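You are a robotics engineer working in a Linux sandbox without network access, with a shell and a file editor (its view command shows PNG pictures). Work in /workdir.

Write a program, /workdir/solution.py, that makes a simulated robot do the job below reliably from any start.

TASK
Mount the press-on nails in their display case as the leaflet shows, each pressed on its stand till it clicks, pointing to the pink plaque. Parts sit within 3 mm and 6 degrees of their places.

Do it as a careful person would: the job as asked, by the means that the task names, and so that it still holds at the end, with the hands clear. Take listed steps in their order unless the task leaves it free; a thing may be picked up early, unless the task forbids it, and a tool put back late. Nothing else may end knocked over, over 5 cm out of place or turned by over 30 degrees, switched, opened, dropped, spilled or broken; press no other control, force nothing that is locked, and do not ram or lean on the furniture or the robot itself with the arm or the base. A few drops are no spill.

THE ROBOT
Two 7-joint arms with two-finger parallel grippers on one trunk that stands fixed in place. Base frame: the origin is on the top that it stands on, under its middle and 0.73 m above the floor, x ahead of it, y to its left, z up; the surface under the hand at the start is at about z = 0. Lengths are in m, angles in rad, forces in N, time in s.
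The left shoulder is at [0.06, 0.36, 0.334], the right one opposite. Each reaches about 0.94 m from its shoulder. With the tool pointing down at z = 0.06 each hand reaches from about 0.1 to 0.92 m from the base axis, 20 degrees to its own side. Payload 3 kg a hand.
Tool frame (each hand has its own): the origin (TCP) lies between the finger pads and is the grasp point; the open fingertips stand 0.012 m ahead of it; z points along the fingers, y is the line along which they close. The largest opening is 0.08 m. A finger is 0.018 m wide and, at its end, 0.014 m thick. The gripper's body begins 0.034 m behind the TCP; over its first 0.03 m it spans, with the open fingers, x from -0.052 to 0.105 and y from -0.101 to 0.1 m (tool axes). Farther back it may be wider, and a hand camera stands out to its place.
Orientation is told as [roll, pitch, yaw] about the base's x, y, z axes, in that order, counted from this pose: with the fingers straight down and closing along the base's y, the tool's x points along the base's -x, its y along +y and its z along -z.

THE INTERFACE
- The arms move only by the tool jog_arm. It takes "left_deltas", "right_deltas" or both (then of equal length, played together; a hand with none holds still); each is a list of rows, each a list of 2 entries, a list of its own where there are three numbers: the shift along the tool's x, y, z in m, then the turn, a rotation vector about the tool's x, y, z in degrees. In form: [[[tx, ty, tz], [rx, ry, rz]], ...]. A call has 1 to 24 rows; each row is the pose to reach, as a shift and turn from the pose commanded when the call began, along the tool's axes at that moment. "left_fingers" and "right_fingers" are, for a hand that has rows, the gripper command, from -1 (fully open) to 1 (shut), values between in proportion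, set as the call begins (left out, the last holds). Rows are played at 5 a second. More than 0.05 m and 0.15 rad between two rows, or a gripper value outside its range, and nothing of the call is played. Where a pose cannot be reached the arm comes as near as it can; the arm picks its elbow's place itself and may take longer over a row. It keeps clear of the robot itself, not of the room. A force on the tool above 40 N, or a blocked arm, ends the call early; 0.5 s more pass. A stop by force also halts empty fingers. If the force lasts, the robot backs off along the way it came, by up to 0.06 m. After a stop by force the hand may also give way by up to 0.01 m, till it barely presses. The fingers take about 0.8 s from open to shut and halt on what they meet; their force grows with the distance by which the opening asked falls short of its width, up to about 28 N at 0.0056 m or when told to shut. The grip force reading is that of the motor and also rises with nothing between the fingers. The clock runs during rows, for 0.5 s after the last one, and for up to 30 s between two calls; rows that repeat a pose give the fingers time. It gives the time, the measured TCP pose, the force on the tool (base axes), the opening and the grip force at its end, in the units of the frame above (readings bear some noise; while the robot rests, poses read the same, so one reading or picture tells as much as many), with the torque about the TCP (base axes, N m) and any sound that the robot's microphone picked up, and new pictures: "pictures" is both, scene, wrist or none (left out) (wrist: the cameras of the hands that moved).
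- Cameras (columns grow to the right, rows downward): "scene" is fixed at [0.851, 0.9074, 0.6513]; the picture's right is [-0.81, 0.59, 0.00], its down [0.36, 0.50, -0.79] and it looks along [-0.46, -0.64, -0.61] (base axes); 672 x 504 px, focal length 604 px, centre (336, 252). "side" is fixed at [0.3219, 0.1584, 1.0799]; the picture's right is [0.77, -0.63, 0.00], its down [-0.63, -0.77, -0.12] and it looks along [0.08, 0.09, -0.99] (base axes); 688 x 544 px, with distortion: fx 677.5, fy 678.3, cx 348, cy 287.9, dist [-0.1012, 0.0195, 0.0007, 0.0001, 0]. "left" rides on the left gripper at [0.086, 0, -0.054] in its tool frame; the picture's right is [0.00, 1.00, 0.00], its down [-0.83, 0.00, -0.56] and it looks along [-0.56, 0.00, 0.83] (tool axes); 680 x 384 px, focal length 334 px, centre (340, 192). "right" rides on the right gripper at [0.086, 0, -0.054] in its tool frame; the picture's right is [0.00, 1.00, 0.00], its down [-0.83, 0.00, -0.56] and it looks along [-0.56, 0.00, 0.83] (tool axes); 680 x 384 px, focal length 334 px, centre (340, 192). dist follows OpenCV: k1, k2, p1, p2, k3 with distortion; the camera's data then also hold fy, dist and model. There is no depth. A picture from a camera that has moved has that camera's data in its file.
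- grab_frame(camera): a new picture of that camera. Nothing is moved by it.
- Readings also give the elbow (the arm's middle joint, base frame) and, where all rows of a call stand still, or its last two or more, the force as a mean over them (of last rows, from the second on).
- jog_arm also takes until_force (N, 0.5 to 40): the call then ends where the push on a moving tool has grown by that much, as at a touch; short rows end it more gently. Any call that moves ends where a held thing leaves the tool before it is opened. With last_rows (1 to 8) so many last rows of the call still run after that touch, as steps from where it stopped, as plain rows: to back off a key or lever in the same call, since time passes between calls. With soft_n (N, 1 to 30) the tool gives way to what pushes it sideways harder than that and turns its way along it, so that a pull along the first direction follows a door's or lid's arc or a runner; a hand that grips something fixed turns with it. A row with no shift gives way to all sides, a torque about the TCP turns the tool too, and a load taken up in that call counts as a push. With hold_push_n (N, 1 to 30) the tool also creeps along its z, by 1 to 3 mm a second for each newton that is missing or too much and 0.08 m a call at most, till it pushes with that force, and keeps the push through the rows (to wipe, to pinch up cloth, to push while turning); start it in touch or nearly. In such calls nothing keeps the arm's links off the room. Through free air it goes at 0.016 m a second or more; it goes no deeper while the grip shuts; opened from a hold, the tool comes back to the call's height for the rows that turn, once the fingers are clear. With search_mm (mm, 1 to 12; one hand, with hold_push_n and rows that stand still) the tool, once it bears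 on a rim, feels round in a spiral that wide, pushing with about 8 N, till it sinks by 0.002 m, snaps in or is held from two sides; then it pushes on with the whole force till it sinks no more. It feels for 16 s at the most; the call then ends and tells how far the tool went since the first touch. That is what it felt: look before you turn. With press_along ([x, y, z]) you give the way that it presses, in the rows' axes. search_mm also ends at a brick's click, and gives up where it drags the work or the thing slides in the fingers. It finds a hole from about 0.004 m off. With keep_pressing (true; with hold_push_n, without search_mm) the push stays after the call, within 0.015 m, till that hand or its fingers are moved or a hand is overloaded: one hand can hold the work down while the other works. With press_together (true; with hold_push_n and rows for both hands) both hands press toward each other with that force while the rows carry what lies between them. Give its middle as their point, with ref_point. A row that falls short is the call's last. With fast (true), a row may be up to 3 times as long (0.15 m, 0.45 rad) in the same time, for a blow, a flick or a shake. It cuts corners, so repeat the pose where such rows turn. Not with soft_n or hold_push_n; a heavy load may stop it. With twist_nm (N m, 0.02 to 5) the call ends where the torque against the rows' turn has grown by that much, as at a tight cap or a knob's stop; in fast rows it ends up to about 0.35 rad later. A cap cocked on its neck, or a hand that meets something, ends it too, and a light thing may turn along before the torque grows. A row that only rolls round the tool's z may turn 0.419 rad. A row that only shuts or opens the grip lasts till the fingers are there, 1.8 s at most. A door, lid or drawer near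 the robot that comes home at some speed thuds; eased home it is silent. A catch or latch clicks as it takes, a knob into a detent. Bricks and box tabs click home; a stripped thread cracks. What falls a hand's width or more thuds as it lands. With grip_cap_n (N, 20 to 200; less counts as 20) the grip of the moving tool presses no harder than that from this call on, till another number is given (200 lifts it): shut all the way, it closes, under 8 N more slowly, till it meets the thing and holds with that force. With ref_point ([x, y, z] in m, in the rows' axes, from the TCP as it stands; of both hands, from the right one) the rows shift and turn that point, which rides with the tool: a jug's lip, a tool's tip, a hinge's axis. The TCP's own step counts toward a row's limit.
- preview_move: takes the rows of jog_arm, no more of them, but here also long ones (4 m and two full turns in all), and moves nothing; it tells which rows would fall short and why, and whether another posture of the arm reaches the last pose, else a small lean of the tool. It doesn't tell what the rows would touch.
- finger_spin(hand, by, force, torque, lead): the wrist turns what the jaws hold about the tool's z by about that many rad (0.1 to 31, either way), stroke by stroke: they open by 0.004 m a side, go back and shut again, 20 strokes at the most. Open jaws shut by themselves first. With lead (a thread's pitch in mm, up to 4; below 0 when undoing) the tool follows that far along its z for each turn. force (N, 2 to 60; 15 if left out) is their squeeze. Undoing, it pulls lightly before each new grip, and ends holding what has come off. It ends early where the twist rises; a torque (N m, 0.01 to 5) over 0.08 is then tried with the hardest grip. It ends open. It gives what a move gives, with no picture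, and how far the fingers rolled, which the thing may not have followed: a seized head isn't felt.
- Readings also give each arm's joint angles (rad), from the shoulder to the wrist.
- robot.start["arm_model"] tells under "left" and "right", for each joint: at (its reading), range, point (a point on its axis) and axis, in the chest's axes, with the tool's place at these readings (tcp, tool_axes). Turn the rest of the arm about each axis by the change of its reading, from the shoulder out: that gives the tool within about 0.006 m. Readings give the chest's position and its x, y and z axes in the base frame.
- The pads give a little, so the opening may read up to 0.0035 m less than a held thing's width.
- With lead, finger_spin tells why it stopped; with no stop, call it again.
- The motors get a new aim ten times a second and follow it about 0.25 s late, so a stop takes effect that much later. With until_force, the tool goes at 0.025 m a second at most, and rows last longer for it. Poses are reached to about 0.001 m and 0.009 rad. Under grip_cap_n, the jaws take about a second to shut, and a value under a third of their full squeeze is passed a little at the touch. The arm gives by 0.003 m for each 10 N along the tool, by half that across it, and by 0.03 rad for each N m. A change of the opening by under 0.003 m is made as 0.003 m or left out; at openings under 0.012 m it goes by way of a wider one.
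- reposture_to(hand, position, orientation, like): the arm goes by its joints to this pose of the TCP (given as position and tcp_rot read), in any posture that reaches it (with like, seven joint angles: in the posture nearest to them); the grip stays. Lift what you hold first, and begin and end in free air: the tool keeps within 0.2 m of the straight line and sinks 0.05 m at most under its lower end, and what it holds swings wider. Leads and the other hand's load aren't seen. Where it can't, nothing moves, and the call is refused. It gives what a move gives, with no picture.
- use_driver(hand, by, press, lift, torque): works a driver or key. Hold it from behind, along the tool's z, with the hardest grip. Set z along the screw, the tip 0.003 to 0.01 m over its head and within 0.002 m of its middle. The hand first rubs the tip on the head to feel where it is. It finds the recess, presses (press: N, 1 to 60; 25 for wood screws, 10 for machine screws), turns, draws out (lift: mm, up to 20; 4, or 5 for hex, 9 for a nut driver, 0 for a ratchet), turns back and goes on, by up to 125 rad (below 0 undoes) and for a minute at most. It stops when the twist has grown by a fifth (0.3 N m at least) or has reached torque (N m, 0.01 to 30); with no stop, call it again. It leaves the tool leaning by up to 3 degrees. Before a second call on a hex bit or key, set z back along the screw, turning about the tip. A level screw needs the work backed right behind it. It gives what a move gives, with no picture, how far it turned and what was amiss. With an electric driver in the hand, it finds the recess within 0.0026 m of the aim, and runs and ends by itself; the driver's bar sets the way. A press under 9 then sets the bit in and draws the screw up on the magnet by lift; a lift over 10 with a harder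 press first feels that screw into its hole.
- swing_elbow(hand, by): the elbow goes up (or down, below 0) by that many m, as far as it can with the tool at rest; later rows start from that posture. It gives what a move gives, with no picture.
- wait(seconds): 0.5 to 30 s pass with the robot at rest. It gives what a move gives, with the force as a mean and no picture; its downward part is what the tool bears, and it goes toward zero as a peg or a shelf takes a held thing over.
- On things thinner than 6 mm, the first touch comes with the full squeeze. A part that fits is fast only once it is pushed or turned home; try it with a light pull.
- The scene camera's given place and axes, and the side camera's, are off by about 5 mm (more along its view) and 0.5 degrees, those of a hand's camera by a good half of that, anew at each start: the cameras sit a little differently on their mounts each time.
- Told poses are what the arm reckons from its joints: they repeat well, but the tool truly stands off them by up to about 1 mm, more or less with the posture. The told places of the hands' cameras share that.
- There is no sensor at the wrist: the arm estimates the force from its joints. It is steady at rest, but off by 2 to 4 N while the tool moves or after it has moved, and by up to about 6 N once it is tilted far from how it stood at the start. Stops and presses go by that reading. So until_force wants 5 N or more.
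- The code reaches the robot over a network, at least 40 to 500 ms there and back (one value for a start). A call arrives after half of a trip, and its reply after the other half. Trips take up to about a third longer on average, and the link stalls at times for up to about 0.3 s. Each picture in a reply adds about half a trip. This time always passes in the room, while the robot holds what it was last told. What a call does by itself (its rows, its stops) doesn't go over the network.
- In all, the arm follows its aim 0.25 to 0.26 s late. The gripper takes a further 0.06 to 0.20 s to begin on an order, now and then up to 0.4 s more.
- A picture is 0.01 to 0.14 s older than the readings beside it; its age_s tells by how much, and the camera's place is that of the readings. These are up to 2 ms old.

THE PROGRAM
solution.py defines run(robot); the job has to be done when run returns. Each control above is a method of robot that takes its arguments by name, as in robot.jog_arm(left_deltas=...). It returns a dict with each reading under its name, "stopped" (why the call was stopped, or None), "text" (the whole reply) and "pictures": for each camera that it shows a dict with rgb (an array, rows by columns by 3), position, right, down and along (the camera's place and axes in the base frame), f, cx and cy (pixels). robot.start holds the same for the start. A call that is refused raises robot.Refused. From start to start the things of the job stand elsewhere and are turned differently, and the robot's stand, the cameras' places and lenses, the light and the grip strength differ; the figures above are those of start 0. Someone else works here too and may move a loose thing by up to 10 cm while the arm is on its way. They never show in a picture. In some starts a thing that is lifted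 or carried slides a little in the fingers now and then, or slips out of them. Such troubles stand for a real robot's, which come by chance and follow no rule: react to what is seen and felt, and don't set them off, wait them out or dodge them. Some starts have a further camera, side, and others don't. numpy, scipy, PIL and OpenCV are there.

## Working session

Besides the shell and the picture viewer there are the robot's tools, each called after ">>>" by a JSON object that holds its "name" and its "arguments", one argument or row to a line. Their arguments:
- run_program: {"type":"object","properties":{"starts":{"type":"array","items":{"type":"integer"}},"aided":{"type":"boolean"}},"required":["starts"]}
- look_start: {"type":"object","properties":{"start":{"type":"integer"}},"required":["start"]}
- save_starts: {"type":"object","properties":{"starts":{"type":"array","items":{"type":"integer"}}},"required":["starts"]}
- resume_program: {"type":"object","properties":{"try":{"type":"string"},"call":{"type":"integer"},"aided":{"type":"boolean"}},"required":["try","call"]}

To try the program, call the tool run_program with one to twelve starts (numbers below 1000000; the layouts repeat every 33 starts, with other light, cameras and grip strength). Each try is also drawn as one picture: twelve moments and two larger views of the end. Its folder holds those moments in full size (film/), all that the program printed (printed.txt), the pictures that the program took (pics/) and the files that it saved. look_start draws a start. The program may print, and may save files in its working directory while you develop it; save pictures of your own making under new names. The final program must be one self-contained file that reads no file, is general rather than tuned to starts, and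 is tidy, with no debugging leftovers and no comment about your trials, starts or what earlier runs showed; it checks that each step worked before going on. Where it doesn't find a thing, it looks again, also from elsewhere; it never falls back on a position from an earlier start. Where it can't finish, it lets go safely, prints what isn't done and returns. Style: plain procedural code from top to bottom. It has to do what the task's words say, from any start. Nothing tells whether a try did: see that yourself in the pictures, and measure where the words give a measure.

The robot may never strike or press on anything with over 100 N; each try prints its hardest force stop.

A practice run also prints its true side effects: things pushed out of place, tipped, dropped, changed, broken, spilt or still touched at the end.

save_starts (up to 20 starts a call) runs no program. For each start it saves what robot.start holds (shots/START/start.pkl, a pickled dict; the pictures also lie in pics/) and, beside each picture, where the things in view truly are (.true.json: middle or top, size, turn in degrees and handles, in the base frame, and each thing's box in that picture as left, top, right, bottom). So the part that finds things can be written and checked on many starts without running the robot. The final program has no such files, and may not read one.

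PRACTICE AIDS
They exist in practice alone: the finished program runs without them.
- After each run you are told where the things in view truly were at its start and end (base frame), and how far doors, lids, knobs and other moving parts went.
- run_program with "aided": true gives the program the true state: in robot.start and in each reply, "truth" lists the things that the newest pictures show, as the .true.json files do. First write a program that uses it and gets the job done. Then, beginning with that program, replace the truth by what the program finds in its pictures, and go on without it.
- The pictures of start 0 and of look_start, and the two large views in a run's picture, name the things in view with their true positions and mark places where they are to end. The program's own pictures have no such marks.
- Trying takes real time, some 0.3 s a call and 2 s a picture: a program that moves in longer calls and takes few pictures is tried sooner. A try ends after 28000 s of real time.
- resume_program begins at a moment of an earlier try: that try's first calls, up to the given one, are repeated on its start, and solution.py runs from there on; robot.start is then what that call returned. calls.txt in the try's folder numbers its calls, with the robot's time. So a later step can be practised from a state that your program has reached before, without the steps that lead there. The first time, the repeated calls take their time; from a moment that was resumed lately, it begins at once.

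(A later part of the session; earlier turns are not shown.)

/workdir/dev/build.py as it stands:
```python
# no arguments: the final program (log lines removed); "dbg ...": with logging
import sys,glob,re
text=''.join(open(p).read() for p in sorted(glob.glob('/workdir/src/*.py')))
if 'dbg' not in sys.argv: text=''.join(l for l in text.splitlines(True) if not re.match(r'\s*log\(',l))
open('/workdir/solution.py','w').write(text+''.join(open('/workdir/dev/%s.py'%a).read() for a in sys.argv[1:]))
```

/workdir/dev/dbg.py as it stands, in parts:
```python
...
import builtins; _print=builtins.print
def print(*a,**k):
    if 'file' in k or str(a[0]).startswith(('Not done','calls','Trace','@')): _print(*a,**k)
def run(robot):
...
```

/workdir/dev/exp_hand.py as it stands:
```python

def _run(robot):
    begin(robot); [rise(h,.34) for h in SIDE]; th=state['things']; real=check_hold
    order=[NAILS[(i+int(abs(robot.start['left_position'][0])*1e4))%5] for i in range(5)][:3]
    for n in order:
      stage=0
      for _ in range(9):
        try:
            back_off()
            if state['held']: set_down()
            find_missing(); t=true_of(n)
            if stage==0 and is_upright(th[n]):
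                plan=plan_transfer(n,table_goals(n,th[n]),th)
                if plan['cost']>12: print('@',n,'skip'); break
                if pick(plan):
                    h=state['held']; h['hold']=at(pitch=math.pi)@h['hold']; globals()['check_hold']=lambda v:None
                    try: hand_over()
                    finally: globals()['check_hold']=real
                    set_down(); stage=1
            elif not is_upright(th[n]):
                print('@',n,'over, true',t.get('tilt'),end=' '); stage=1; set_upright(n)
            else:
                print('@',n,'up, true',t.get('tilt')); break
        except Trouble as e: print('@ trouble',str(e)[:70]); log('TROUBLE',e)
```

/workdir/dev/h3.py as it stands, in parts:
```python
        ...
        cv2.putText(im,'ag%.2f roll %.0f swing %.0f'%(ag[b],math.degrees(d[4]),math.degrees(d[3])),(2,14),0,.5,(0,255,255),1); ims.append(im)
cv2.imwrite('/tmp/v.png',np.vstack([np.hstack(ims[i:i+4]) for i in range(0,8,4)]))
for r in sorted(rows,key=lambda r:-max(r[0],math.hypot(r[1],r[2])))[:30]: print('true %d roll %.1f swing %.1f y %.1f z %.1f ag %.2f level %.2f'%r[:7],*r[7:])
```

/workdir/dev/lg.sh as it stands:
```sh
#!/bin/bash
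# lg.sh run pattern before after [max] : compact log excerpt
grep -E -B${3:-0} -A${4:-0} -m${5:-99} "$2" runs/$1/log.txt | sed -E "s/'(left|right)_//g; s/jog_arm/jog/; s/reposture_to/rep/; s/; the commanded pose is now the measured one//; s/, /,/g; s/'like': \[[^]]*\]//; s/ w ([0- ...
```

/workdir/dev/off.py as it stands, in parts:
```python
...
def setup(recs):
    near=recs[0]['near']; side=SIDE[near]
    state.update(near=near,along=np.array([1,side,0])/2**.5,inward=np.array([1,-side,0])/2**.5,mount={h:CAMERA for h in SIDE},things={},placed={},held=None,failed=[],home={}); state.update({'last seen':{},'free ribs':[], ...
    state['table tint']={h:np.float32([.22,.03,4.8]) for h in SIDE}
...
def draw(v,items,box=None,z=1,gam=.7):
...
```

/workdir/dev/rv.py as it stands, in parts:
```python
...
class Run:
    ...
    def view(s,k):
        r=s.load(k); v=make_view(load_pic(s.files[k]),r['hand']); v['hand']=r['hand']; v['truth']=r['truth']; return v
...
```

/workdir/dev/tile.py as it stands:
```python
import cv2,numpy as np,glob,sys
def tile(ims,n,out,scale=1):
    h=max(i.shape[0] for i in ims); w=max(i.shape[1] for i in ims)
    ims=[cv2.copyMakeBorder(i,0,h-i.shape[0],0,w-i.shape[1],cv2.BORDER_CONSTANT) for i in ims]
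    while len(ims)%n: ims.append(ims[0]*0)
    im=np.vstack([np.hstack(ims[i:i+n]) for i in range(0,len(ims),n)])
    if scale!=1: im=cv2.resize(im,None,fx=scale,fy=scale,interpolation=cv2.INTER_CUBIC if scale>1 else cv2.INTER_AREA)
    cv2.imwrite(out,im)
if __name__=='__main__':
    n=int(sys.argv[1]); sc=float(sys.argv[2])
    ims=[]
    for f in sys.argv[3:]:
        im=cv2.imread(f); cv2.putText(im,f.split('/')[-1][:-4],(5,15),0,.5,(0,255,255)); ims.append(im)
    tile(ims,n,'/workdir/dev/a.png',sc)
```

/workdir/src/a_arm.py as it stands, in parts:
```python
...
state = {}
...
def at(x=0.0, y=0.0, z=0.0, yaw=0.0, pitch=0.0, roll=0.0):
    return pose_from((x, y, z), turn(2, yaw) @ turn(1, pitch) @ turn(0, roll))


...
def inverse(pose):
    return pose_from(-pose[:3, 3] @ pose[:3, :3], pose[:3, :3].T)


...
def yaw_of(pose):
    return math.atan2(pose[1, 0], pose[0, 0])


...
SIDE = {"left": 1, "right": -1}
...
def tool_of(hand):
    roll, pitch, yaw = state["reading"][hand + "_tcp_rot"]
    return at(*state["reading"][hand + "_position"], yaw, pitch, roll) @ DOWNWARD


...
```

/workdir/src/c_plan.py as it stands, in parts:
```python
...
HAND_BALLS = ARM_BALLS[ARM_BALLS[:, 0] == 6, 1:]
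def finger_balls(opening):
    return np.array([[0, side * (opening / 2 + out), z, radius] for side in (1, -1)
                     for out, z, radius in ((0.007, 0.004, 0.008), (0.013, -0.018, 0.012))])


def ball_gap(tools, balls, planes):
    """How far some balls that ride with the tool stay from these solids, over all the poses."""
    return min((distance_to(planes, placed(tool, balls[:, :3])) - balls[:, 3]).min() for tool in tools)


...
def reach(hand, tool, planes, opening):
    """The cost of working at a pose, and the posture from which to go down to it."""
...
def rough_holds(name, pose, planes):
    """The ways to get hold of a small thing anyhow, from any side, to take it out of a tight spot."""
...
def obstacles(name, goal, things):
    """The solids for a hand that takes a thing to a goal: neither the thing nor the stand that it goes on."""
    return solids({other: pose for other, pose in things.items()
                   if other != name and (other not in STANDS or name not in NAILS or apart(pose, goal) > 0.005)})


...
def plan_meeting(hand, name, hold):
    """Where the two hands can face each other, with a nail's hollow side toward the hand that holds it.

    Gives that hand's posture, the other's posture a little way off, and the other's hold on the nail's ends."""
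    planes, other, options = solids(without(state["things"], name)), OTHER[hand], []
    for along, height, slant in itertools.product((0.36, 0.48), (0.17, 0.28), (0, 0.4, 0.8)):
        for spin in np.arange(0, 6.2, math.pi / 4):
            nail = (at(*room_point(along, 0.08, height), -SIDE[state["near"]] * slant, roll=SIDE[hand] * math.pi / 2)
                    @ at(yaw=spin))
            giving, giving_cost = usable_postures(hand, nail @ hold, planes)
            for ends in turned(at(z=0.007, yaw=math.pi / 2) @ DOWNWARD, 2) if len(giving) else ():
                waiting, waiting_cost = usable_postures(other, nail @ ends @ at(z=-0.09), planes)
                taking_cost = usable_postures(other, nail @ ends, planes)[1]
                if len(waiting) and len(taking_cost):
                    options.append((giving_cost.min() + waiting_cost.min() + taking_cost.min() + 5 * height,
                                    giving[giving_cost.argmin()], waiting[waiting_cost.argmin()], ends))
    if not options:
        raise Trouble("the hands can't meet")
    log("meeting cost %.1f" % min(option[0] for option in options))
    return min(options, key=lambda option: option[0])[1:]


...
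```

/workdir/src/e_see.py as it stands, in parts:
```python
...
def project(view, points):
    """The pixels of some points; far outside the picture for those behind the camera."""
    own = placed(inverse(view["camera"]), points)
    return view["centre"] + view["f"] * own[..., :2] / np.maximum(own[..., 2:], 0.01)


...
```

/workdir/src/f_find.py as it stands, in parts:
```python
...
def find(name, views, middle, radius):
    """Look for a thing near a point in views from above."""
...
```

>>> {"name": "run_program", "arguments": {
  "starts": [11,13,10,29],
  "aided": true
}}

```text
start 11: the program ran to its end; ended at 157 s after 61 calls; force stops 0; side effects: nail blue is still touched; picture: runs/036_start11/film.png
truly, at the start (base frame, m): nail display base middle [0.232, -0.148, 0.011], turned -77.0 degrees; nail stand middle [0.293, -0.415, 0.023], turned -27.0 degrees; nail stand middle [0.331, 0.018, 0.023], turned 30.0 degrees; nail stand middle [0.439, -0.096, 0.023], turned 106.0 degrees; nail stand middle [0.379, -0.309, 0.023], turned 164.0 degrees; nail stand middle [0.388, -0.24, 0.023], turned 121.0 degrees; clear cover middle [0.552, -0.237, 0.034], turned -43.0 degrees; red nail tip middle [0.46, -0.396, 0.03], turned -61.0 degrees; blue nail tip middle [0.412, -0.494, 0.03], turned -61.0 degrees; white nail tip middle [0.376, -0.423, 0.03], turned 119.0 degrees; purple nail tip middle [0.485, -0.432, 0.03], turned 119.0 degrees; green nail tip middle [0.393, -0.459, 0.031], turned -61.0 degrees; leaflet middle [0.652, -0.049, 0.133], turned -40.0 degrees; nail drying block middle [0.438, -0.434, 0.016], turned -61.0 degrees
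truly, at the end (base frame, m): nail display base middle [0.232, -0.148, 0.011], turned -77.0 degrees; nail stand middle [0.293, -0.415, 0.023], turned -27.0 degrees; nail stand middle [0.331, 0.018, 0.023], turned 30.0 degrees; nail stand middle [0.439, -0.096, 0.023], turned 106.0 degrees; nail stand middle [0.379, -0.309, 0.023], turned 164.0 degrees; nail stand middle [0.388, -0.24, 0.023], turned 121.0 degrees; clear cover middle [0.552, -0.237, 0.034], turned -43.0 degrees; red nail tip middle [0.342, -0.451, 0.003], turned -141.0 degrees; blue nail tip middle [0.398, -0.288, 0.168], turned 98.0 degrees; white nail tip middle [0.376, -0.423, 0.03], turned 119.0 degrees; purple nail tip middle [0.485, -0.432, 0.03], turned 119.0 degrees; green nail tip middle [0.393, -0.459, 0.031], turned -61.0 degrees; nail drying block middle [0.438, -0.434, 0.016], turned -61.0 degrees; leaflet middle [0.652, -0.049, 0.133], turned -40.0 degrees
@ trouble the red slipped out of the fingers
@ red over, true 180 @ trouble the red is out of reach
@ red over, true 180 @ trouble the red is out of reach
@ red over, true 180 @ trouble the red is out of reach
@ red over, true 180 @ trouble the red is out of reach
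@ red over, true 180 @ trouble the red is out of reach
@ red over, true 180 @ trouble the red is out of reach
@ red over, true 180 @ trouble the red is out of reach
@ red over, true 180 @ trouble the red is out of reach
@ trouble the left hand fell short: stopped in row 11 (left hand): the force on 
@ trouble the place for the blue is out of reach
@ trouble the place for the blue is out of reach
@ trouble the place for the blue is out of reach
@ trouble the place for the blue is out of reach
@ trouble the place for the blue is out of reach
@ trouble the place for the blue is out of reach
@ trouble the place for the blue is out of reach
@ trouble the place for the blue is out of reach
@ trouble the place for the blue is out of reach
@ trouble the place for the blue is out of reach
@ trouble the place for the blue is out of reach
@ trouble the place for the blue is out of reach
@ trouble the place for the blue is out of reach
@ trouble the place for the blue is out of reach
@ trouble the place for the blue is out of reach
@ trouble the place for the blue is out of reach
@ trouble the place for the blue is out of reach
calls 61 pics 17 real 204 cpu 73

start 13: the program ran to its end; ended at 100 s after 55 calls; force stops 0; side effects: nail blue is still touched; picture: runs/036_start13/film.png
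truly, at the start (base frame, m): nail display base middle [0.346, 0.247, 0.011], turned -136.0 degrees; nail stand middle [0.494, 0.365, 0.023], turned -130.0 degrees; nail stand middle [0.238, 0.283, 0.023], turned 176.0 degrees; nail stand middle [0.545, 0.406, 0.023], turned 39.0 degrees; nail stand middle [0.301, 0.329, 0.023], turned 111.0 degrees; nail stand middle [0.352, 0.362, 0.023], turned -56.0 degrees; clear cover middle [0.502, 0.195, 0.034], turned 64.0 degrees; red nail tip middle [0.144, 0.127, 0.03], turned -156.0 degrees; blue nail tip middle [0.052, 0.185, 0.03], turned -156.0 degrees; white nail tip middle [0.126, 0.214, 0.03], turned 24.0 degrees; purple nail tip middle [0.106, 0.107, 0.03], turned 24.0 degrees; green nail tip middle [0.088, 0.201, 0.031], turned -156.0 degrees; leaflet middle [0.607, 0.016, 0.133], turned -137.0 degrees
truly, at the end (base frame, m): nail display base middle [0.346, 0.247, 0.011], turned -136.0 degrees; nail stand middle [0.494, 0.365, 0.023], turned -130.0 degrees; nail stand middle [0.238, 0.283, 0.023], turned 176.0 degrees; nail stand middle [0.545, 0.406, 0.023], turned 39.0 degrees; nail stand middle [0.301, 0.329, 0.023], turned 111.0 degrees; nail stand middle [0.352, 0.362, 0.023], turned -56.0 degrees; clear cover middle [0.502, 0.195, 0.034], turned 64.0 degrees; red nail tip middle [0.144, 0.127, 0.03], turned -156.0 degrees; blue nail tip middle [0.308, 0.196, 0.17], turned -48.0 degrees; white nail tip middle [0.126, 0.214, 0.03], turned 24.0 degrees; purple nail tip middle [0.106, 0.107, 0.03], turned 24.0 degrees; green nail tip middle [0.088, 0.201, 0.031], turned -156.0 degrees; nail drying block middle [0.109, 0.154, 0.016], turned -156.0 degrees; leaflet middle [0.607, 0.016, 0.133], turned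 -137.0 degrees
@ trouble the left hand fell short: stopped in row 10 (left hand): the force on 
@ trouble the place for the blue is out of reach
@ trouble the place for the blue is out of reach
@ trouble the place for the blue is out of reach
@ trouble the place for the blue is out of reach
@ trouble the place for the blue is out of reach
@ trouble the place for the blue is out of reach
@ trouble the place for the blue is out of reach
@ trouble the place for the blue is out of reach
@ trouble the place for the blue is out of reach
@ trouble the place for the blue is out of reach
@ trouble the place for the blue is out of reach
@ trouble the place for the blue is out of reach
@ trouble the place for the blue is out of reach
@ trouble the place for the blue is out of reach
@ trouble the place for the blue is out of reach
@ trouble the place for the blue is out of reach
@ trouble the place for the blue is out of reach
@ trouble the place for the blue is out of reach
@ trouble the place for the blue is out of reach
@ trouble the place for the blue is out of reach
@ trouble the place for the blue is out of reach
@ trouble the place for the blue is out of reach
@ trouble the place for the blue is out of reach
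@ trouble the place for the blue is out of reach
@ trouble the place for the blue is out of reach
@ trouble the place for the blue is out of reach
calls 55 pics 16 real 114 cpu 19

start 10: the program ran to its end; ended at 89 s after 47 calls; force stops 0; side effects: nail white is still touched; picture: runs/036_start10/film.png
truly, at the start (base frame, m): nail display base middle [0.335, 0.227, 0.011], turned -142.0 degrees; nail stand middle [0.38, 0.43, 0.023], turned -101.0 degrees; nail stand middle [0.422, 0.347, 0.023], turned 30.0 degrees; nail stand middle [0.538, 0.453, 0.023], turned 38.0 degrees; nail stand middle [0.589, 0.326, 0.023], turned -153.0 degrees; nail stand middle [0.484, 0.084, 0.023], turned -94.0 degrees; clear cover middle [0.63, 0.277, 0.034], turned -132.0 degrees; red nail tip middle [0.301, -0.035, 0.03], turned -120.0 degrees; blue nail tip middle [0.192, -0.043, 0.03], turned -120.0 degrees; white nail tip middle [0.236, 0.024, 0.03], turned 60.0 degrees; purple nail tip middle [0.282, -0.075, 0.03], turned 60.0 degrees; green nail tip middle [0.212, -0.009, 0.031], turned -120.0 degrees; leaflet middle [0.591, -0.036, 0.133], turned -144.0 degrees
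truly, at the end (base frame, m): nail display base middle [0.335, 0.227, 0.011], turned -142.0 degrees; nail stand middle [0.38, 0.43, 0.023], turned -101.0 degrees; nail stand middle [0.422, 0.347, 0.023], turned 30.0 degrees; nail stand middle [0.538, 0.453, 0.023], turned 38.0 degrees; nail stand middle [0.589, 0.326, 0.023], turned -153.0 degrees; nail stand middle [0.484, 0.084, 0.023], turned -94.0 degrees; clear cover middle [0.63, 0.277, 0.034], turned -132.0 degrees; red nail tip middle [0.301, -0.035, 0.03], turned -120.0 degrees; blue nail tip middle [0.192, -0.043, 0.03], turned -120.0 degrees; white nail tip middle [0.396, 0.286, 0.17], turned 70.0 degrees; purple nail tip middle [0.282, -0.075, 0.03], turned 60.0 degrees; green nail tip middle [0.212, -0.009, 0.031], turned -120.0 degrees; leaflet middle [0.591, -0.036, 0.133], turned -144.0 degrees; nail drying block middle [0.257, -0.035, 0.016], turned -120.0 degrees
@ trouble the right hand fell short: stopped in row 10 (right hand): the force o
@ trouble the place for the white is out of reach
@ trouble the place for the white is out of reach
@ trouble the place for the white is out of reach
@ trouble the place for the white is out of reach
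@ trouble the place for the white is out of reach
@ trouble the place for the white is out of reach
@ trouble the place for the white is out of reach
@ trouble the place for the white is out of reach
@ trouble the place for the white is out of reach
@ trouble the place for the white is out of reach
@ trouble the place for the white is out of reach
@ trouble the place for the white is out of reach
@ trouble the place for the white is out of reach
@ trouble the place for the white is out of reach
@ trouble the place for the white is out of reach
@ trouble the place for the white is out of reach
@ trouble the place for the white is out of reach
@ trouble the place for the white is out of reach
@ trouble the place for the white is out of reach
@ trouble the place for the white is out of reach
@ trouble the place for the white is out of reach
@ trouble the place for the white is out of reach
@ trouble the place for the white is out of reach
@ trouble the place for the white is out of reach
@ trouble the place for the white is out of reach
calls 47 pics 14 real 107 cpu 19

start 29: the program ran to its end; ended at 105 s after 57 calls; force stops 0; side effects: nail white is still touched; picture: runs/036_start29/film.png
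truly, at the start (base frame, m): nail display base middle [0.446, 0.242, 0.011], turned -29.0 degrees; nail stand middle [0.536, 0.472, 0.023], turned 82.0 degrees; nail stand middle [0.486, 0.417, 0.023], turned -175.0 degrees; nail stand middle [0.254, 0.283, 0.023], turned -132.0 degrees; nail stand middle [0.567, 0.34, 0.023], turned 104.0 degrees; nail stand middle [0.435, 0.435, 0.023], turned 13.0 degrees; clear cover middle [0.311, 0.009, 0.034], turned -135.0 degrees; red nail tip middle [0.196, 0.047, 0.03], turned -172.0 degrees; blue nail tip middle [0.122, 0.127, 0.03], turned -172.0 degrees; white nail tip middle [0.202, 0.135, 0.03], turned 8.0 degrees; purple nail tip middle [0.153, 0.037, 0.03], turned 8.0 degrees; green nail tip middle [0.162, 0.133, 0.031], turned -172.0 degrees; leaflet middle [0.696, 0.108, 0.133], turned -123.0 degrees
truly, at the end (base frame, m): nail display base middle [0.446, 0.242, 0.011], turned -29.0 degrees; nail stand middle [0.536, 0.472, 0.023], turned 82.0 degrees; nail stand middle [0.486, 0.417, 0.023], turned -175.0 degrees; nail stand middle [0.254, 0.283, 0.023], turned -132.0 degrees; nail stand middle [0.567, 0.34, 0.023], turned 104.0 degrees; nail stand middle [0.435, 0.435, 0.023], turned 13.0 degrees; clear cover middle [0.311, 0.009, 0.034], turned -135.0 degrees; red nail tip middle [0.196, 0.047, 0.03], turned -172.0 degrees; blue nail tip middle [0.122, 0.127, 0.03], turned -172.0 degrees; white nail tip middle [0.31, 0.196, 0.17], turned 135.0 degrees; purple nail tip middle [0.153, 0.037, 0.03], turned 8.0 degrees; green nail tip middle [0.162, 0.133, 0.031], turned -172.0 degrees; nail drying block middle [0.169, 0.082, 0.016], turned -172.0 degrees; leaflet middle [0.696, 0.108, 0.133], turned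 -123.0 degrees
@ trouble the left hand fell short: stopped in row 9 (left hand): the force on t
@ trouble the place for the white is out of reach
@ trouble the place for the white is out of reach
@ trouble the place for the white is out of reach
@ trouble the place for the white is out of reach
@ trouble the place for the white is out of reach
@ trouble the place for the white is out of reach
@ trouble the place for the white is out of reach
@ trouble the place for the white is out of reach
@ trouble the place for the white is out of reach
@ trouble the place for the white is out of reach
@ trouble the place for the white is out of reach
@ trouble the place for the white is out of reach
@ trouble the place for the white is out of reach
@ trouble the place for the white is out of reach
@ trouble the place for the white is out of reach
@ trouble the place for the white is out of reach
@ trouble the place for the white is out of reach
@ trouble the place for the white is out of reach
@ trouble the place for the white is out of reach
@ trouble the place for the white is out of reach
@ trouble the place for the white is out of reach
@ trouble the place for the white is out of reach
@ trouble the place for the white is out of reach
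@ trouble the place for the white is out of reach
@ trouble the place for the white is out of reach
calls 57 pics 17 real 118 cpu 19
```

```bash
cd /workdir && for s in 11 13 10 29; do echo == $s; W=330 dev/lg.sh 036_start$s "fell short" 4 0 1 | cut -c1-330 | grep -v "^#"; done; grep -B3 -A3 -m1 "left the tool" runs/036_start11/log.txt | cut -c1-200
```

```text
== 11
58 picture 17 right
59 jog l {(11,[[0.0003,0.0004,0.0899],[0.0384,0.1558,0.0278]]),'until_force': 12} -> 153.6 [0.3972,-0.2659,0.1681] [-1.562,0.004,0.0] F [0.7,-2.0,-0.1] w 0.0418 ["stopped in row 11 (left hand): the force on the tool changed by as much as was asked (hand on the other arm); the commanded pose now lies on the row's line,as far alon
60 jog l {(2,[[0.0,0.0,0.0],[0.0,0.0,0.0]]),fingers': -0.345} -> 155.0 [0.3972,-0.2655,0.168] [-1.564,0.004,0.002] F [0.8,-1.7,-0.3] w 0.0539 []
61 jog l {(6,[[0.0,0.0,-0.09],[0.0,0.0,0.0]])} -> 157.0 [0.3964,-0.1752,0.1686] [-1.564,0.004,0.002] F [0.9,-0.8,-0.3] w 0.0539 []
== 13
52 picture 16 right
53 jog l {(11,[[0.0002,0.0003,0.09],[-0.1294,0.1302,-0.0037]]),'until_force': 12} -> 96.5 [0.3249,0.2121,0.1694] [-1.567,0.782,-0.796] F [-3.8,0.7,-0.9] w 0.0419 ["stopped in row 10 (left hand): the force on the tool changed by as much as was asked (hand on the other arm); the commanded pose now lies on the row's line,as far alo
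54 jog l {(2,[[0.0,0.0,0.0],[0.0,0.0,0.0]]),fingers': -0.348} -> 97.7 [0.325,0.212,0.1694] [-1.567,0.782,-0.804] F [-3.7,-0.3,-1.2] w 0.0539 []
55 jog l {(6,[[0.0,-0.0,-0.09],[0.0,0.0,0.0]])} -> 99.4 [0.3902,0.2753,0.17] [-1.567,0.782,-0.803] F [-3.9,-0.5,-1.9] w 0.0539 []
== 10
44 picture 14 left
45 jog r {(11,[[0.0006,-0.0003,0.0899],[-0.1044,-0.0941,0.1645]]),'until_force': 12} -> 86.1 [0.3961,0.2636,0.1695] [1.569,0.002,-0.002] F [2.4,0.7,0.4] w 0.042 ["stopped in row 10 (right hand): the force on the tool changed by as much as was asked (hand on the other arm); the commanded pose now lies on the row's line,as far alo
46 jog r {(2,[[0.0,0.0,0.0],[0.0,0.0,0.0]]),fingers': -0.35} -> 87.2 [0.3951,0.2632,0.1696] [1.569,0.002,-0.002] F [2.4,-0.5,-0.8] w 0.0539 []
47 jog r {(6,[[0.0,0.0,-0.09],[0.0,0.0,0.0]])} -> 89.0 [0.3954,0.1738,0.1696] [1.569,0.002,-0.004] F [0.0,0.6,1.7] w 0.0539 []
== 29
54 picture 17 right
55 jog l {(10,[[-0.0002,-0.0004,0.0896],[-0.093,0.2772,0.1495]]),'until_force': 12} -> 102.1 [0.3275,0.2132,0.1698] [-1.569,0.784,-0.799] F [2.6,-4.0,-1.9] w 0.0418 ["stopped in row 9 (left hand): the force on the tool changed by as much as was asked (hand on the other arm); the commanded pose now lies on the row's line,as far a
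56 jog l {(2,[[0.0,0.0,0.0],[0.0,0.0,0.0]]),fingers': -0.345} -> 103.4 [0.3272,0.2122,0.1707] [-1.569,0.784,-0.799] F [1.7,-4.3,-1.7] w 0.0538 []
57 jog l {(6,[[0.0,0.0,-0.09],[0.0,0.0,0.0]])} -> 105.3 [0.3916,0.2751,0.1702] [-1.569,0.784,-0.799] F [0.8,-5.5,-2.3] w 0.0538 []
36 jog_arm r {'right_deltas': (5, [[-0.0, -0.0003, -0.078], [0.0, 0.0, 0.0]])} -> 75.9 [0.4607, -0.3953, 0.1209] [-0.007, 0.0, 0.504] F [2.4, -1.8, 0.7] w 0.0155 [-0.243, 0.016, 0.154, 2.724, -0.023, 
# meeting cost 2.7
37 jog_arm l {'left_deltas': (2, [[0.0, 0.0, 0.0], [0.0, 0.0, 0.0]]), 'left_fingers': -0.05} -> 78.2 [0.3246, 0.3199, 0.3305] [-0.004, 0.004, -0.75] F [1.0, -0.6, -0.5] w 0.0418 [0.157, -0.951, -0.007
38 reposture_to r {'position': [0.413, -0.493, 0.199], 'like': [-0.642, -0.072, 0.055, 2.536, 0.587, 1.156, 0.508]} -> 81.3 [0.4123, -0.4922, 0.1966] [0.072, 0.639, -1.428] F [1.5, -2.3, 0.7] w 0.0 [-
# TROUBLE the red slipped out of the fingers
39 reposture_to r {'position': [0.435, -0.567, 0.207], 'like': [-0.629, -0.077, -0.061, 2.532, 0.738, 0.944, 0.882]} -> 82.9 [0.4345, -0.5676, 0.2073] [0.002, 0.592, -2.092] F [0.2, -1.6, 1.5] w 0.0 [
40 picture 13 right
```

View /workdir/runs/036_start11/film.png

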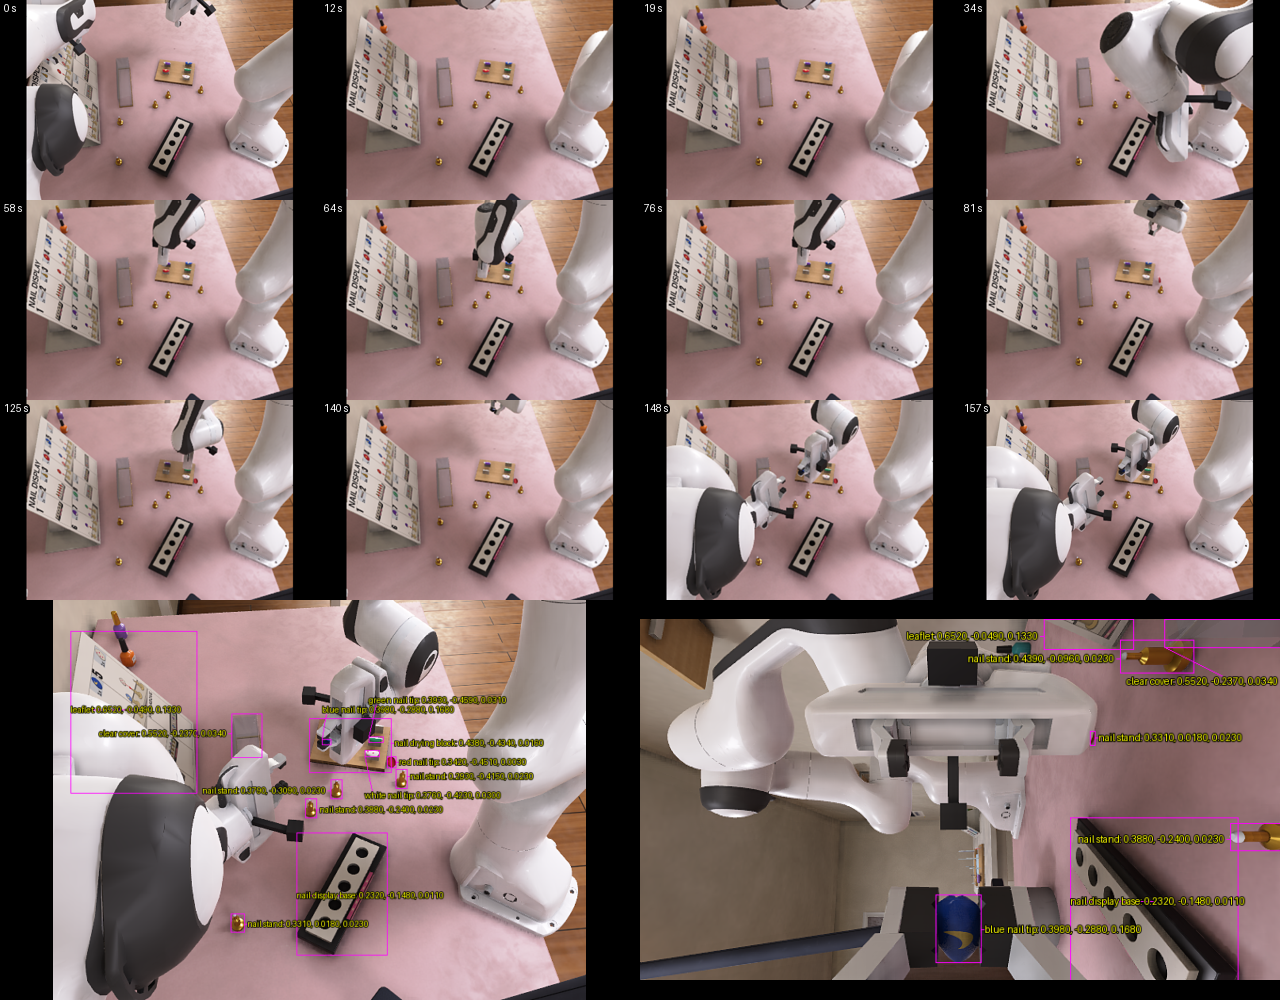

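```bash
cd /workdir && sed -i 's/turned(at(z=0.007, yaw=math.pi \/ 2) @ DOWNWARD, 2)/turned(at(z=0.007) @ DOWNWARD, 2)/' src/c_plan.py && python3 - <<'E'
s=open('dev/dbg.py').read()
s=s.replace("""def print(*a,**k):
    if 'file' in k or str(a[0]).startswith(('Not done','calls','Trace','@')): _print(*a,**k)""","""_said=[]
def print(*a,**k):
    if 'file' in k: _print(*a,**k)
    elif str(a[0]).startswith(('Not done','calls','Trace','@')) and _said.count(a)<2: _said.append(a); _print(*a,**k)""")
open('dev/dbg.py','w').write(s)
E
cat > dev/st.py <<'E'
# restore the whole state of a logged run at picture k (1-based)
from rv import *
import off
def restore(name,k):
    r=Run(name); rec=r.recs[k-1]; setup([rec]); state.update(pickle.loads(pickle.dumps({x:rec[x] for x in rec if x not in('n','hand','truth')})))
    state.setdefault('askew',[]); state.setdefault('setbacks',0); return r
def refind(r,name,ks,radius=.2):
    st=dict(state); vs=[r.view(k-1) for k in ks]; state.update(st); find(name,vs,state['last seen'][name][:3,3]*(1,1,0),radius); return vs
def loud():
    def log(*a,**k): print('  #',*a)
    off.log=log
E
cd dev && cat > h6.py <<'E'
from st import *
r=restore('036_start11',15); th=state['things']; print(th['red'].round(3)); print(inverse(th['rack'])@th['red'][:,3])
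pl=obstacles('red',th['red'],th)
for extra,hold,op in sorted(rough_holds('red',th['red'],pl),key=lambda w:w[0])[:40]:
    tool=th['red']@hold; way=[at(z=z)@tool for z in (0,.03,.06)]
    print('%.1f yaw %.1f op %.3f f %.4f h %.4f'%(extra,yaw_of(tool),op,ball_gap(way,finger_balls(op),pl),ball_gap(way,HAND_BALLS,pl)),[round(reach(h,tool,pl,op)[0],1) for h in SIDE])
E
python3 h6.py | head -50
```

```text
[[-0.8  -0.6  -0.    0.34]
 [-0.6   0.8   0.   -0.45]
 [ 0.    0.   -1.    0.  ]
 [ 0.    0.    0.    1.  ]]
[0.03 0.09 0.   1.  ]
0.0 yaw 0.6 op 0.037 f -0.0011 h 0.0001 [inf, inf]
0.0 yaw 2.2 op 0.025 f -0.0099 h 0.0081 [inf, inf]
0.0 yaw -2.5 op 0.037 f -0.0011 h 0.0001 [inf, inf]
0.0 yaw -0.9 op 0.025 f -0.0099 h 0.0008 [inf, inf]
0.9 yaw 0.6 op 0.037 f 0.0001 h -0.0011 [inf, inf]
0.9 yaw 0.6 op 0.037 f -0.0023 h -0.0023 [inf, inf]
0.9 yaw 2.2 op 0.025 f -0.0089 h -0.0003 [inf, inf]
0.9 yaw 2.2 op 0.025 f -0.0088 h 0.0060 [inf, inf]
0.9 yaw -2.5 op 0.037 f -0.0023 h -0.0002 [inf, inf]
0.9 yaw -2.5 op 0.037 f 0.0001 h -0.0011 [inf, inf]
0.9 yaw -0.9 op 0.025 f -0.0088 h -0.0059 [inf, inf]
0.9 yaw -0.9 op 0.025 f -0.0089 h -0.0021 [inf, inf]
1.2 yaw 0.6 op 0.037 f 0.0044 h 0.0001 [inf, inf]
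1.2 yaw 0.6 op 0.037 f -0.0071 h 0.0001 [inf, inf]
1.2 yaw 2.2 op 0.025 f -0.0105 h 0.0036 [inf, inf]
1.2 yaw 2.2 op 0.025 f -0.0091 h 0.0081 [inf, inf]
1.2 yaw -2.5 op 0.037 f -0.0071 h 0.0001 [inf, inf]
1.2 yaw -2.5 op 0.037 f 0.0044 h 0.0001 [inf, inf]
1.2 yaw -0.9 op 0.025 f -0.0091 h -0.0017 [inf, inf]
1.2 yaw -0.9 op 0.025 f -0.0105 h 0.0033 [inf, inf]
1.7 yaw -0.4 op 0.029 f -0.0088 h -0.0019 [inf, inf]
1.7 yaw 2.7 op 0.029 f -0.0088 h 0.0011 [inf, inf]
1.7 yaw -2.0 op 0.035 f -0.0088 h 0.0001 [inf, inf]
1.7 yaw 1.2 op 0.035 f -0.0088 h 0.0001 [inf, inf]
1.7 yaw 1.7 op 0.029 f -0.0088 h 0.0081 [inf, inf]
1.7 yaw -3.0 op 0.035 f -0.0062 h 0.0081 [inf, inf]
1.7 yaw -1.4 op 0.029 f -0.0088 h 0.0081 [inf, inf]
1.7 yaw 0.1 op 0.035 f -0.0062 h 0.0081 [inf, inf]
1.8 yaw 0.6 op 0.037 f 0.0011 h -0.0079 [inf, inf]
1.8 yaw 2.2 op 0.025 f -0.0070 h -0.0061 [inf, inf]
1.8 yaw -2.5 op 0.037 f -0.0076 h -0.0157 [inf, inf]
1.8 yaw -0.9 op 0.025 f -0.0078 h -0.0107 [inf, inf]
2.1 yaw 0.6 op 0.037 f 0.0009 h -0.0011 [inf, inf]
2.1 yaw 0.6 op 0.037 f 0.0037 h -0.0032 [inf, inf]
2.1 yaw 0.6 op 0.037 f -0.0059 h -0.0011 [inf, inf]
2.1 yaw 0.6 op 0.037 f -0.0075 h -0.0014 [inf, inf]
2.1 yaw 2.2 op 0.025 f -0.0075 h -0.0003 [inf, inf]
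2.1 yaw 2.2 op 0.025 f -0.0097 h 0.0060 [inf, inf]
2.1 yaw 2.2 op 0.025 f -0.0102 h -0.0003 [inf, inf]
2.1 yaw 2.2 op 0.025 f -0.0079 h 0.0060 [inf, inf]
```

```bash
cd /workdir && python3 - <<'E'
s=open('dev/exp_hand.py').read()
s=s.replace("""                    finally: globals()['check_hold']=real
""","""                    except Trouble:
                        if state['held']: h['hold']=h['as taken']
                        raise
                    finally: globals()['check_hold']=real
""")
open('dev/exp_hand.py','w').write(s)
E
python3 dev/build.py dbg exp_resume exp_hand && python3 -c "import solution"
```

```text
(no output)
```

>>> {"name": "run_program", "arguments": {
  "starts": [11,13,29],
  "aided": true
}}

```text
start 11: the program ran to its end; ended at 546 s after 291 calls; force stops 0; side effects: nail red is still touched; picture: runs/037_start11/film.png
truly, at the start (base frame, m): nail display base middle [0.232, -0.148, 0.011], turned -77.0 degrees; nail stand middle [0.293, -0.415, 0.023], turned -27.0 degrees; nail stand middle [0.331, 0.018, 0.023], turned 30.0 degrees; nail stand middle [0.439, -0.096, 0.023], turned 106.0 degrees; nail stand middle [0.379, -0.309, 0.023], turned 164.0 degrees; nail stand middle [0.388, -0.24, 0.023], turned 121.0 degrees; clear cover middle [0.552, -0.237, 0.034], turned -43.0 degrees; red nail tip middle [0.46, -0.396, 0.03], turned -61.0 degrees; blue nail tip middle [0.412, -0.494, 0.03], turned -61.0 degrees; white nail tip middle [0.376, -0.423, 0.03], turned 119.0 degrees; purple nail tip middle [0.485, -0.432, 0.03], turned 119.0 degrees; green nail tip middle [0.393, -0.459, 0.031], turned -61.0 degrees; leaflet middle [0.652, -0.049, 0.133], turned -40.0 degrees; nail drying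 block middle [0.438, -0.434, 0.016], turned -61.0 degrees
truly, at the end (base frame, m): nail display base middle [0.232, -0.148, 0.011], turned -77.0 degrees; nail stand middle [0.293, -0.415, 0.023], turned -27.0 degrees; nail stand middle [0.331, 0.018, 0.023], turned 30.0 degrees; nail stand middle [0.439, -0.096, 0.023], turned 106.0 degrees; nail stand middle [0.379, -0.309, 0.023], turned 164.0 degrees; nail stand middle [0.388, -0.24, 0.023], turned 121.0 degrees; clear cover middle [0.552, -0.237, 0.034], turned -43.0 degrees; red nail tip middle [0.373, -0.422, 0.043], turned -152.0 degrees; blue nail tip middle [0.412, -0.494, 0.03], turned -61.0 degrees; white nail tip middle [0.376, -0.423, 0.03], turned 119.0 degrees; purple nail tip middle [0.485, -0.432, 0.03], turned 119.0 degrees; green nail tip middle [0.393, -0.459, 0.031], turned -61.0 degrees; nail drying block middle [0.438, -0.434, 0.016], turned -61.0 degrees; nail polish bottle middle [0.371, 0.414, 0.037], turned -41.0 degrees; nail polish bottle middle [0.265, 0.47, 0.037], turned -37.0 degrees; skin lotion bottle middle [0.208, 0.576, 0.07], turned -59.0 degrees
solution.py:1716: UserWarning: Gimbal lock detected. Setting third angle to zero since it is not possible to uniquely determine all angles.
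  try: hand_over()
@ red over, true 180 @ red up, true 33
@ trouble the right hand fell short: stopped in row 4 (right hand): the force on
@ trouble the right hand fell short: stopped in row 4 (right hand): the force on
@ trouble the right hand fell short: stopped in row 3 (right hand): the force on
@ trouble the right arm was stopped on its way: stopped (right hand): the held t
@ trouble the right arm was stopped on its way: stopped (right hand): the held t
@ trouble the right hand fell short: stopped in row 3 (right hand): the force on
@ trouble the white isn't where it was
@ trouble the right hand fell short: stopped in row 5 (right hand): the force on
@ trouble the white isn't where it was
calls 291 pics 93 real 629 cpu 48

start 13: the program ran to its end; ended at 474 s after 252 calls; force stops 0; side effects: none; picture: runs/037_start13/film.png
truly, at the start (base frame, m): nail display base middle [0.346, 0.247, 0.011], turned -136.0 degrees; nail stand middle [0.494, 0.365, 0.023], turned -130.0 degrees; nail stand middle [0.238, 0.283, 0.023], turned 176.0 degrees; nail stand middle [0.545, 0.406, 0.023], turned 39.0 degrees; nail stand middle [0.301, 0.329, 0.023], turned 111.0 degrees; nail stand middle [0.352, 0.362, 0.023], turned -56.0 degrees; clear cover middle [0.502, 0.195, 0.034], turned 64.0 degrees; red nail tip middle [0.144, 0.127, 0.03], turned -156.0 degrees; blue nail tip middle [0.052, 0.185, 0.03], turned -156.0 degrees; white nail tip middle [0.126, 0.214, 0.03], turned 24.0 degrees; purple nail tip middle [0.106, 0.107, 0.03], turned 24.0 degrees; green nail tip middle [0.088, 0.201, 0.031], turned -156.0 degrees; leaflet middle [0.607, 0.016, 0.133], turned -137.0 degrees
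truly, at the end (base frame, m): nail display base middle [0.346, 0.247, 0.011], turned -136.0 degrees; nail stand middle [0.494, 0.365, 0.023], turned -130.0 degrees; nail stand middle [0.238, 0.283, 0.023], turned 176.0 degrees; nail stand middle [0.545, 0.406, 0.023], turned 39.0 degrees; nail stand middle [0.301, 0.329, 0.023], turned 111.0 degrees; nail stand middle [0.352, 0.362, 0.023], turned -56.0 degrees; clear cover middle [0.502, 0.195, 0.034], turned 64.0 degrees; red nail tip middle [0.144, 0.127, 0.03], turned -156.0 degrees; blue nail tip middle [0.355, 0.112, 0.003], turned -30.0 degrees; white nail tip middle [0.325, 0.028, 0.003], turned -122.0 degrees; purple nail tip middle [0.306, -0.066, 0.003], turned -3.0 degrees; green nail tip middle [0.088, 0.201, 0.031], turned -156.0 degrees; leaflet middle [0.607, 0.016, 0.133], turned -137.0 degrees; nail drying block middle [0.109, 0.154, 0.016], turned -156.0 degrees; nail polish bottle middle [0.265, -0.4, 0.037], turned -149.0 degrees; nail polish bottle middle [0.209, -0.506, 0.037], turned -128.0 degrees
@ blue over, true 180 @ blue up, true 1
solution.py:1716: UserWarning: Gimbal lock detected. Setting third angle to zero since it is not possible to uniquely determine all angles.
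  try: hand_over()
@ white over, true 180 @ white up, true 1
@ purple over, true 180 @ purple over, true 180 @ trouble the purple slipped out of the fingers
@ purple over, true 1 @ purple up, true 1
calls 252 pics 47 real 483 cpu 36

start 29: the program ran to its end; ended at 431 s after 214 calls; force stops 0; side effects: none; picture: runs/037_start29/film.png
truly, at the start (base frame, m): nail display base middle [0.446, 0.242, 0.011], turned -29.0 degrees; nail stand middle [0.536, 0.472, 0.023], turned 82.0 degrees; nail stand middle [0.486, 0.417, 0.023], turned -175.0 degrees; nail stand middle [0.254, 0.283, 0.023], turned -132.0 degrees; nail stand middle [0.567, 0.34, 0.023], turned 104.0 degrees; nail stand middle [0.435, 0.435, 0.023], turned 13.0 degrees; clear cover middle [0.311, 0.009, 0.034], turned -135.0 degrees; red nail tip middle [0.196, 0.047, 0.03], turned -172.0 degrees; blue nail tip middle [0.122, 0.127, 0.03], turned -172.0 degrees; white nail tip middle [0.202, 0.135, 0.03], turned 8.0 degrees; purple nail tip middle [0.153, 0.037, 0.03], turned 8.0 degrees; green nail tip middle [0.162, 0.133, 0.031], turned -172.0 degrees; leaflet middle [0.696, 0.108, 0.133], turned -123.0 degrees
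truly, at the end (base frame, m): nail display base middle [0.446, 0.242, 0.011], turned -29.0 degrees; nail stand middle [0.536, 0.472, 0.023], turned 82.0 degrees; nail stand middle [0.486, 0.417, 0.023], turned -175.0 degrees; nail stand middle [0.254, 0.283, 0.023], turned -132.0 degrees; nail stand middle [0.567, 0.34, 0.023], turned 104.0 degrees; nail stand middle [0.435, 0.435, 0.023], turned 13.0 degrees; clear cover middle [0.355, -0.057, 0.034], turned 135.0 degrees; red nail tip middle [0.196, 0.047, 0.03], turned -172.0 degrees; blue nail tip middle [0.122, 0.127, 0.03], turned -172.0 degrees; white nail tip middle [0.47, 0.113, 0.003], turned -30.0 degrees; purple nail tip middle [0.463, 0.113, 0.008], turned -152.0 degrees; green nail tip middle [0.381, 0.085, 0.003], turned -150.0 degrees; nail drying block middle [0.169, 0.082, 0.016], turned -172.0 degrees; nail polish bottle middle [0.265, -0.4, 0.037], turned -149.0 degrees; nail polish bottle middle [0.209, -0.506, 0.037], turned -128.0 degrees; leaflet middle [0.696, 0.108, 0.133], turned -123.0 degrees
solution.py:1716: UserWarning: Gimbal lock detected. Setting third angle to zero since it is not possible to uniquely determine all angles.
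  try: hand_over()
@ white over, true 180 @ white over, true 180 @ white over, true 1 @ trouble the white isn't where it was
@ white up, true 1
@ purple over, true 156 @ purple up, true 156
@ green up, true 180
calls 214 pics 42 real 443 cpu 38
```

```bash
cd /workdir/dev && sed -i 's/for spin in np.arange(0, 6.2, math.pi \/ 4):\n            nail/X/' ../src/c_plan.py && python3 - <<'E'
s=open('../src/c_plan.py').read()
s=s.replace("""        for spin in np.arange(0, 6.2, math.pi / 4):
            nail""","""        for spin in np.arange(0.2, 6.2, math.pi / 4):
            nail""")
open('../src/c_plan.py','w').write(s)
E
cat > h7.py <<'E'
from rv import *
ims=[]
for name in ('037_start13','037_start29','037_start11'):
    r=Run(name); seen={}
    for k,rec in enumerate(r.recs):
        if rec['held'] or not rec['truth']: continue
        for t in rec['truth']:
            if 'tip' in t['name'] and t['centre'][2]<.006:
                tool=at(*rec['reading'][rec['hand']+'_position']); z=tool[2,3]
                key=(t['name'],(t.get('tilt') or 0)>90,0 if z>.2 else 1 if z>.06 else 2)
                if key in seen or len(ims)>=35: continue
                v=r.view(k); c=project(v,np.array(t['centre']))
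                if not(30<c[0]<650 and 30<c[1]<350): continue
                seen[key]=1; d=np.linalg.norm(v['camera'][:3,3]-t['centre']); w=int(334*.05/d)
                im=cv2.resize(draw(v,[],(c[0]-w/2,c[1]-w/2,w,w)),(190,190),interpolation=cv2.INTER_CUBIC)
                cv2.putText(im,'%s %s k%d d%.2f'%(name[-2:],t.get('tilt'),k+1,d),(2,14),0,.5,(0,255,255),1); ims.append(im)
ims+=[0*ims[0]]*(-len(ims)%7)
cv2.imwrite('/tmp/v.png',np.vstack([np.hstack(ims[i:i+7]) for i in range(0,len(ims),7)]))
E
python3 h7.py; grep -E "^# (fits|guesses|confirm|found) (white|purple|green)" ../runs/037_start29/log.txt | tail -42 | cut -c1-170
```

```text
# fits purple ['0.70', '0.57']
# found purple | err -0.3 -0.9 0.3 yaw -3 tilt 0 true tilt 0
# guesses green ['0.68']
# fits green ['0.68', '0.69']
# found green | err -0.8 -0.0 -0.7 yaw -4 tilt 0 true tilt 0
# fits white ['0.45', '0.71']
# confirm white agreement 0.71 moved [0.0 2.8 0.1 mm -0.0 -0.0 -176.5 deg] | err -0.6 -0.8 0.2 yaw -1 tilt 0 true tilt 0
# fits white ['0.70', '0.50']
# confirm white agreement 0.70 moved [0.1 0.1 0.1 mm 0.0 0.0 0.2 deg] | err -0.5 -0.7 0.3 yaw -0 tilt 0 true tilt 0
# fits white ['0.63', '0.40']
# confirm white agreement 0.52 moved [-0.0 -0.0 0.2 mm 0.0 -0.0 0.2 deg] | err -0.5 -0.7 0.5 yaw -0 tilt 0 true tilt 0
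# guesses white ['0.50', '0.45', '0.63', '0.47', '0.50', '0.40']
# fits white ['0.27', '0.32', '0.26', '0.34', '0.36', '0.36', '0.36', '0.35', '0.69', '0.58', '0.75', '0.61', '0.35', '0.39', '0.34', '0.35', '0.34', '0.29', '0.32', '0.2
# found white | err 1.0 1.2 -0.1 yaw 0 tilt 180 true tilt 180
# fits white ['0.57', '0.48', '0.54', '0.38']
# confirm white agreement 0.57 moved [0.3 0.5 -0.0 mm 0.2 -0.1 -0.1 deg] | err 0.5 1.5 -0.1 yaw 0 tilt 180 true tilt 180
# fits white ['0.57', '0.47', '0.49', '0.31']
# confirm white agreement 0.54 moved [0.0 0.0 -0.0 mm 0.2 0.1 1.1 deg] | err 0.5 1.5 -0.1 yaw -1 tilt 180 true tilt 180
# guesses white ['0.47', '0.44', '0.42', '0.41', '0.46', '0.40']
# fits white ['0.32', '0.33', '0.31', '0.33', '0.33', '0.30', '0.36', '0.32', '0.30', '0.23', '0.31', '0.27', '0.31', '0.34', '0.31', '0.34', '0.26', '0.26', '0.23', '0.2
# found white | err 53.1 74.0 22.5 yaw -160 tilt 180 true tilt 1
# fits white ['0.11', '0.16', '0.15', '0.27']
# confirm white agreement 0.27 moved [1.3 -1.5 0.0 mm -179.3 -13.2 0.2 deg] | err 51.6 72.7 22.5 yaw -168 tilt 0 true tilt 1
# guesses white ['0.45', '0.44', '0.43', '0.42', '0.39', '0.36']
# fits white ['0.31', '0.33', '0.31', '0.31', '0.29', '0.33', '0.29', '0.32', '0.31', '0.33', '0.32', '0.30', '0.32', '0.31', '0.32', '0.32', '0.07', '0.09', '0.08', '0.1
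# found white | err 55.0 73.9 22.5 yaw 177 tilt 0 true tilt 1
# fits purple ['0.84', '0.39']
# confirm purple agreement 0.84 moved [-0.4 0.8 0.1 mm 0.0 0.0 2.5 deg] | err -0.8 -0.1 0.3 yaw -0 tilt 0 true tilt 0
# fits purple ['0.76', '0.35']
# confirm purple agreement 0.69 moved [0.2 0.0 0.1 mm 0.0 -0.0 0.0 deg] | err -0.5 -0.1 0.4 yaw -0 tilt 0 true tilt 0
# guesses purple ['0.31', '0.16', '0.47', '0.20', '0.20', '0.20']
# fits purple ['0.39', '0.07', '0.41', '0.08']
# found purple | err 5.0 8.0 -4.9 yaw 69 tilt 180 true tilt 156
# fits purple ['0.30', '0.04', '0.32', '0.01']
# confirm purple agreement 0.32 moved [0.5 -0.2 0.0 mm -3.1 180.0 0.2 deg] | err 5.3 7.5 -5.0 yaw -113 tilt 0 true tilt 156
# fits green ['0.75', '0.54']
# confirm green agreement 0.75 moved [0.2 0.5 -0.0 mm 0.0 -0.0 3.7 deg] | err -1.0 -0.5 -0.7 yaw 0 tilt 0 true tilt 0
# fits green ['0.79', '0.58']
# confirm green agreement 0.81 moved [-0.1 -0.2 -0.1 mm 0.0 -0.0 -0.3 deg] | err -0.9 -0.4 -0.8 yaw -0 tilt 0 true tilt 0
# guesses green ['0.33', '0.05', '0.78', '0.16', '0.23', '0.23']
# fits green ['0.87', '0.74', '0.86', '0.72']
# found green | err 1.3 0.3 0.0 yaw -180 tilt 0 true tilt 180
```

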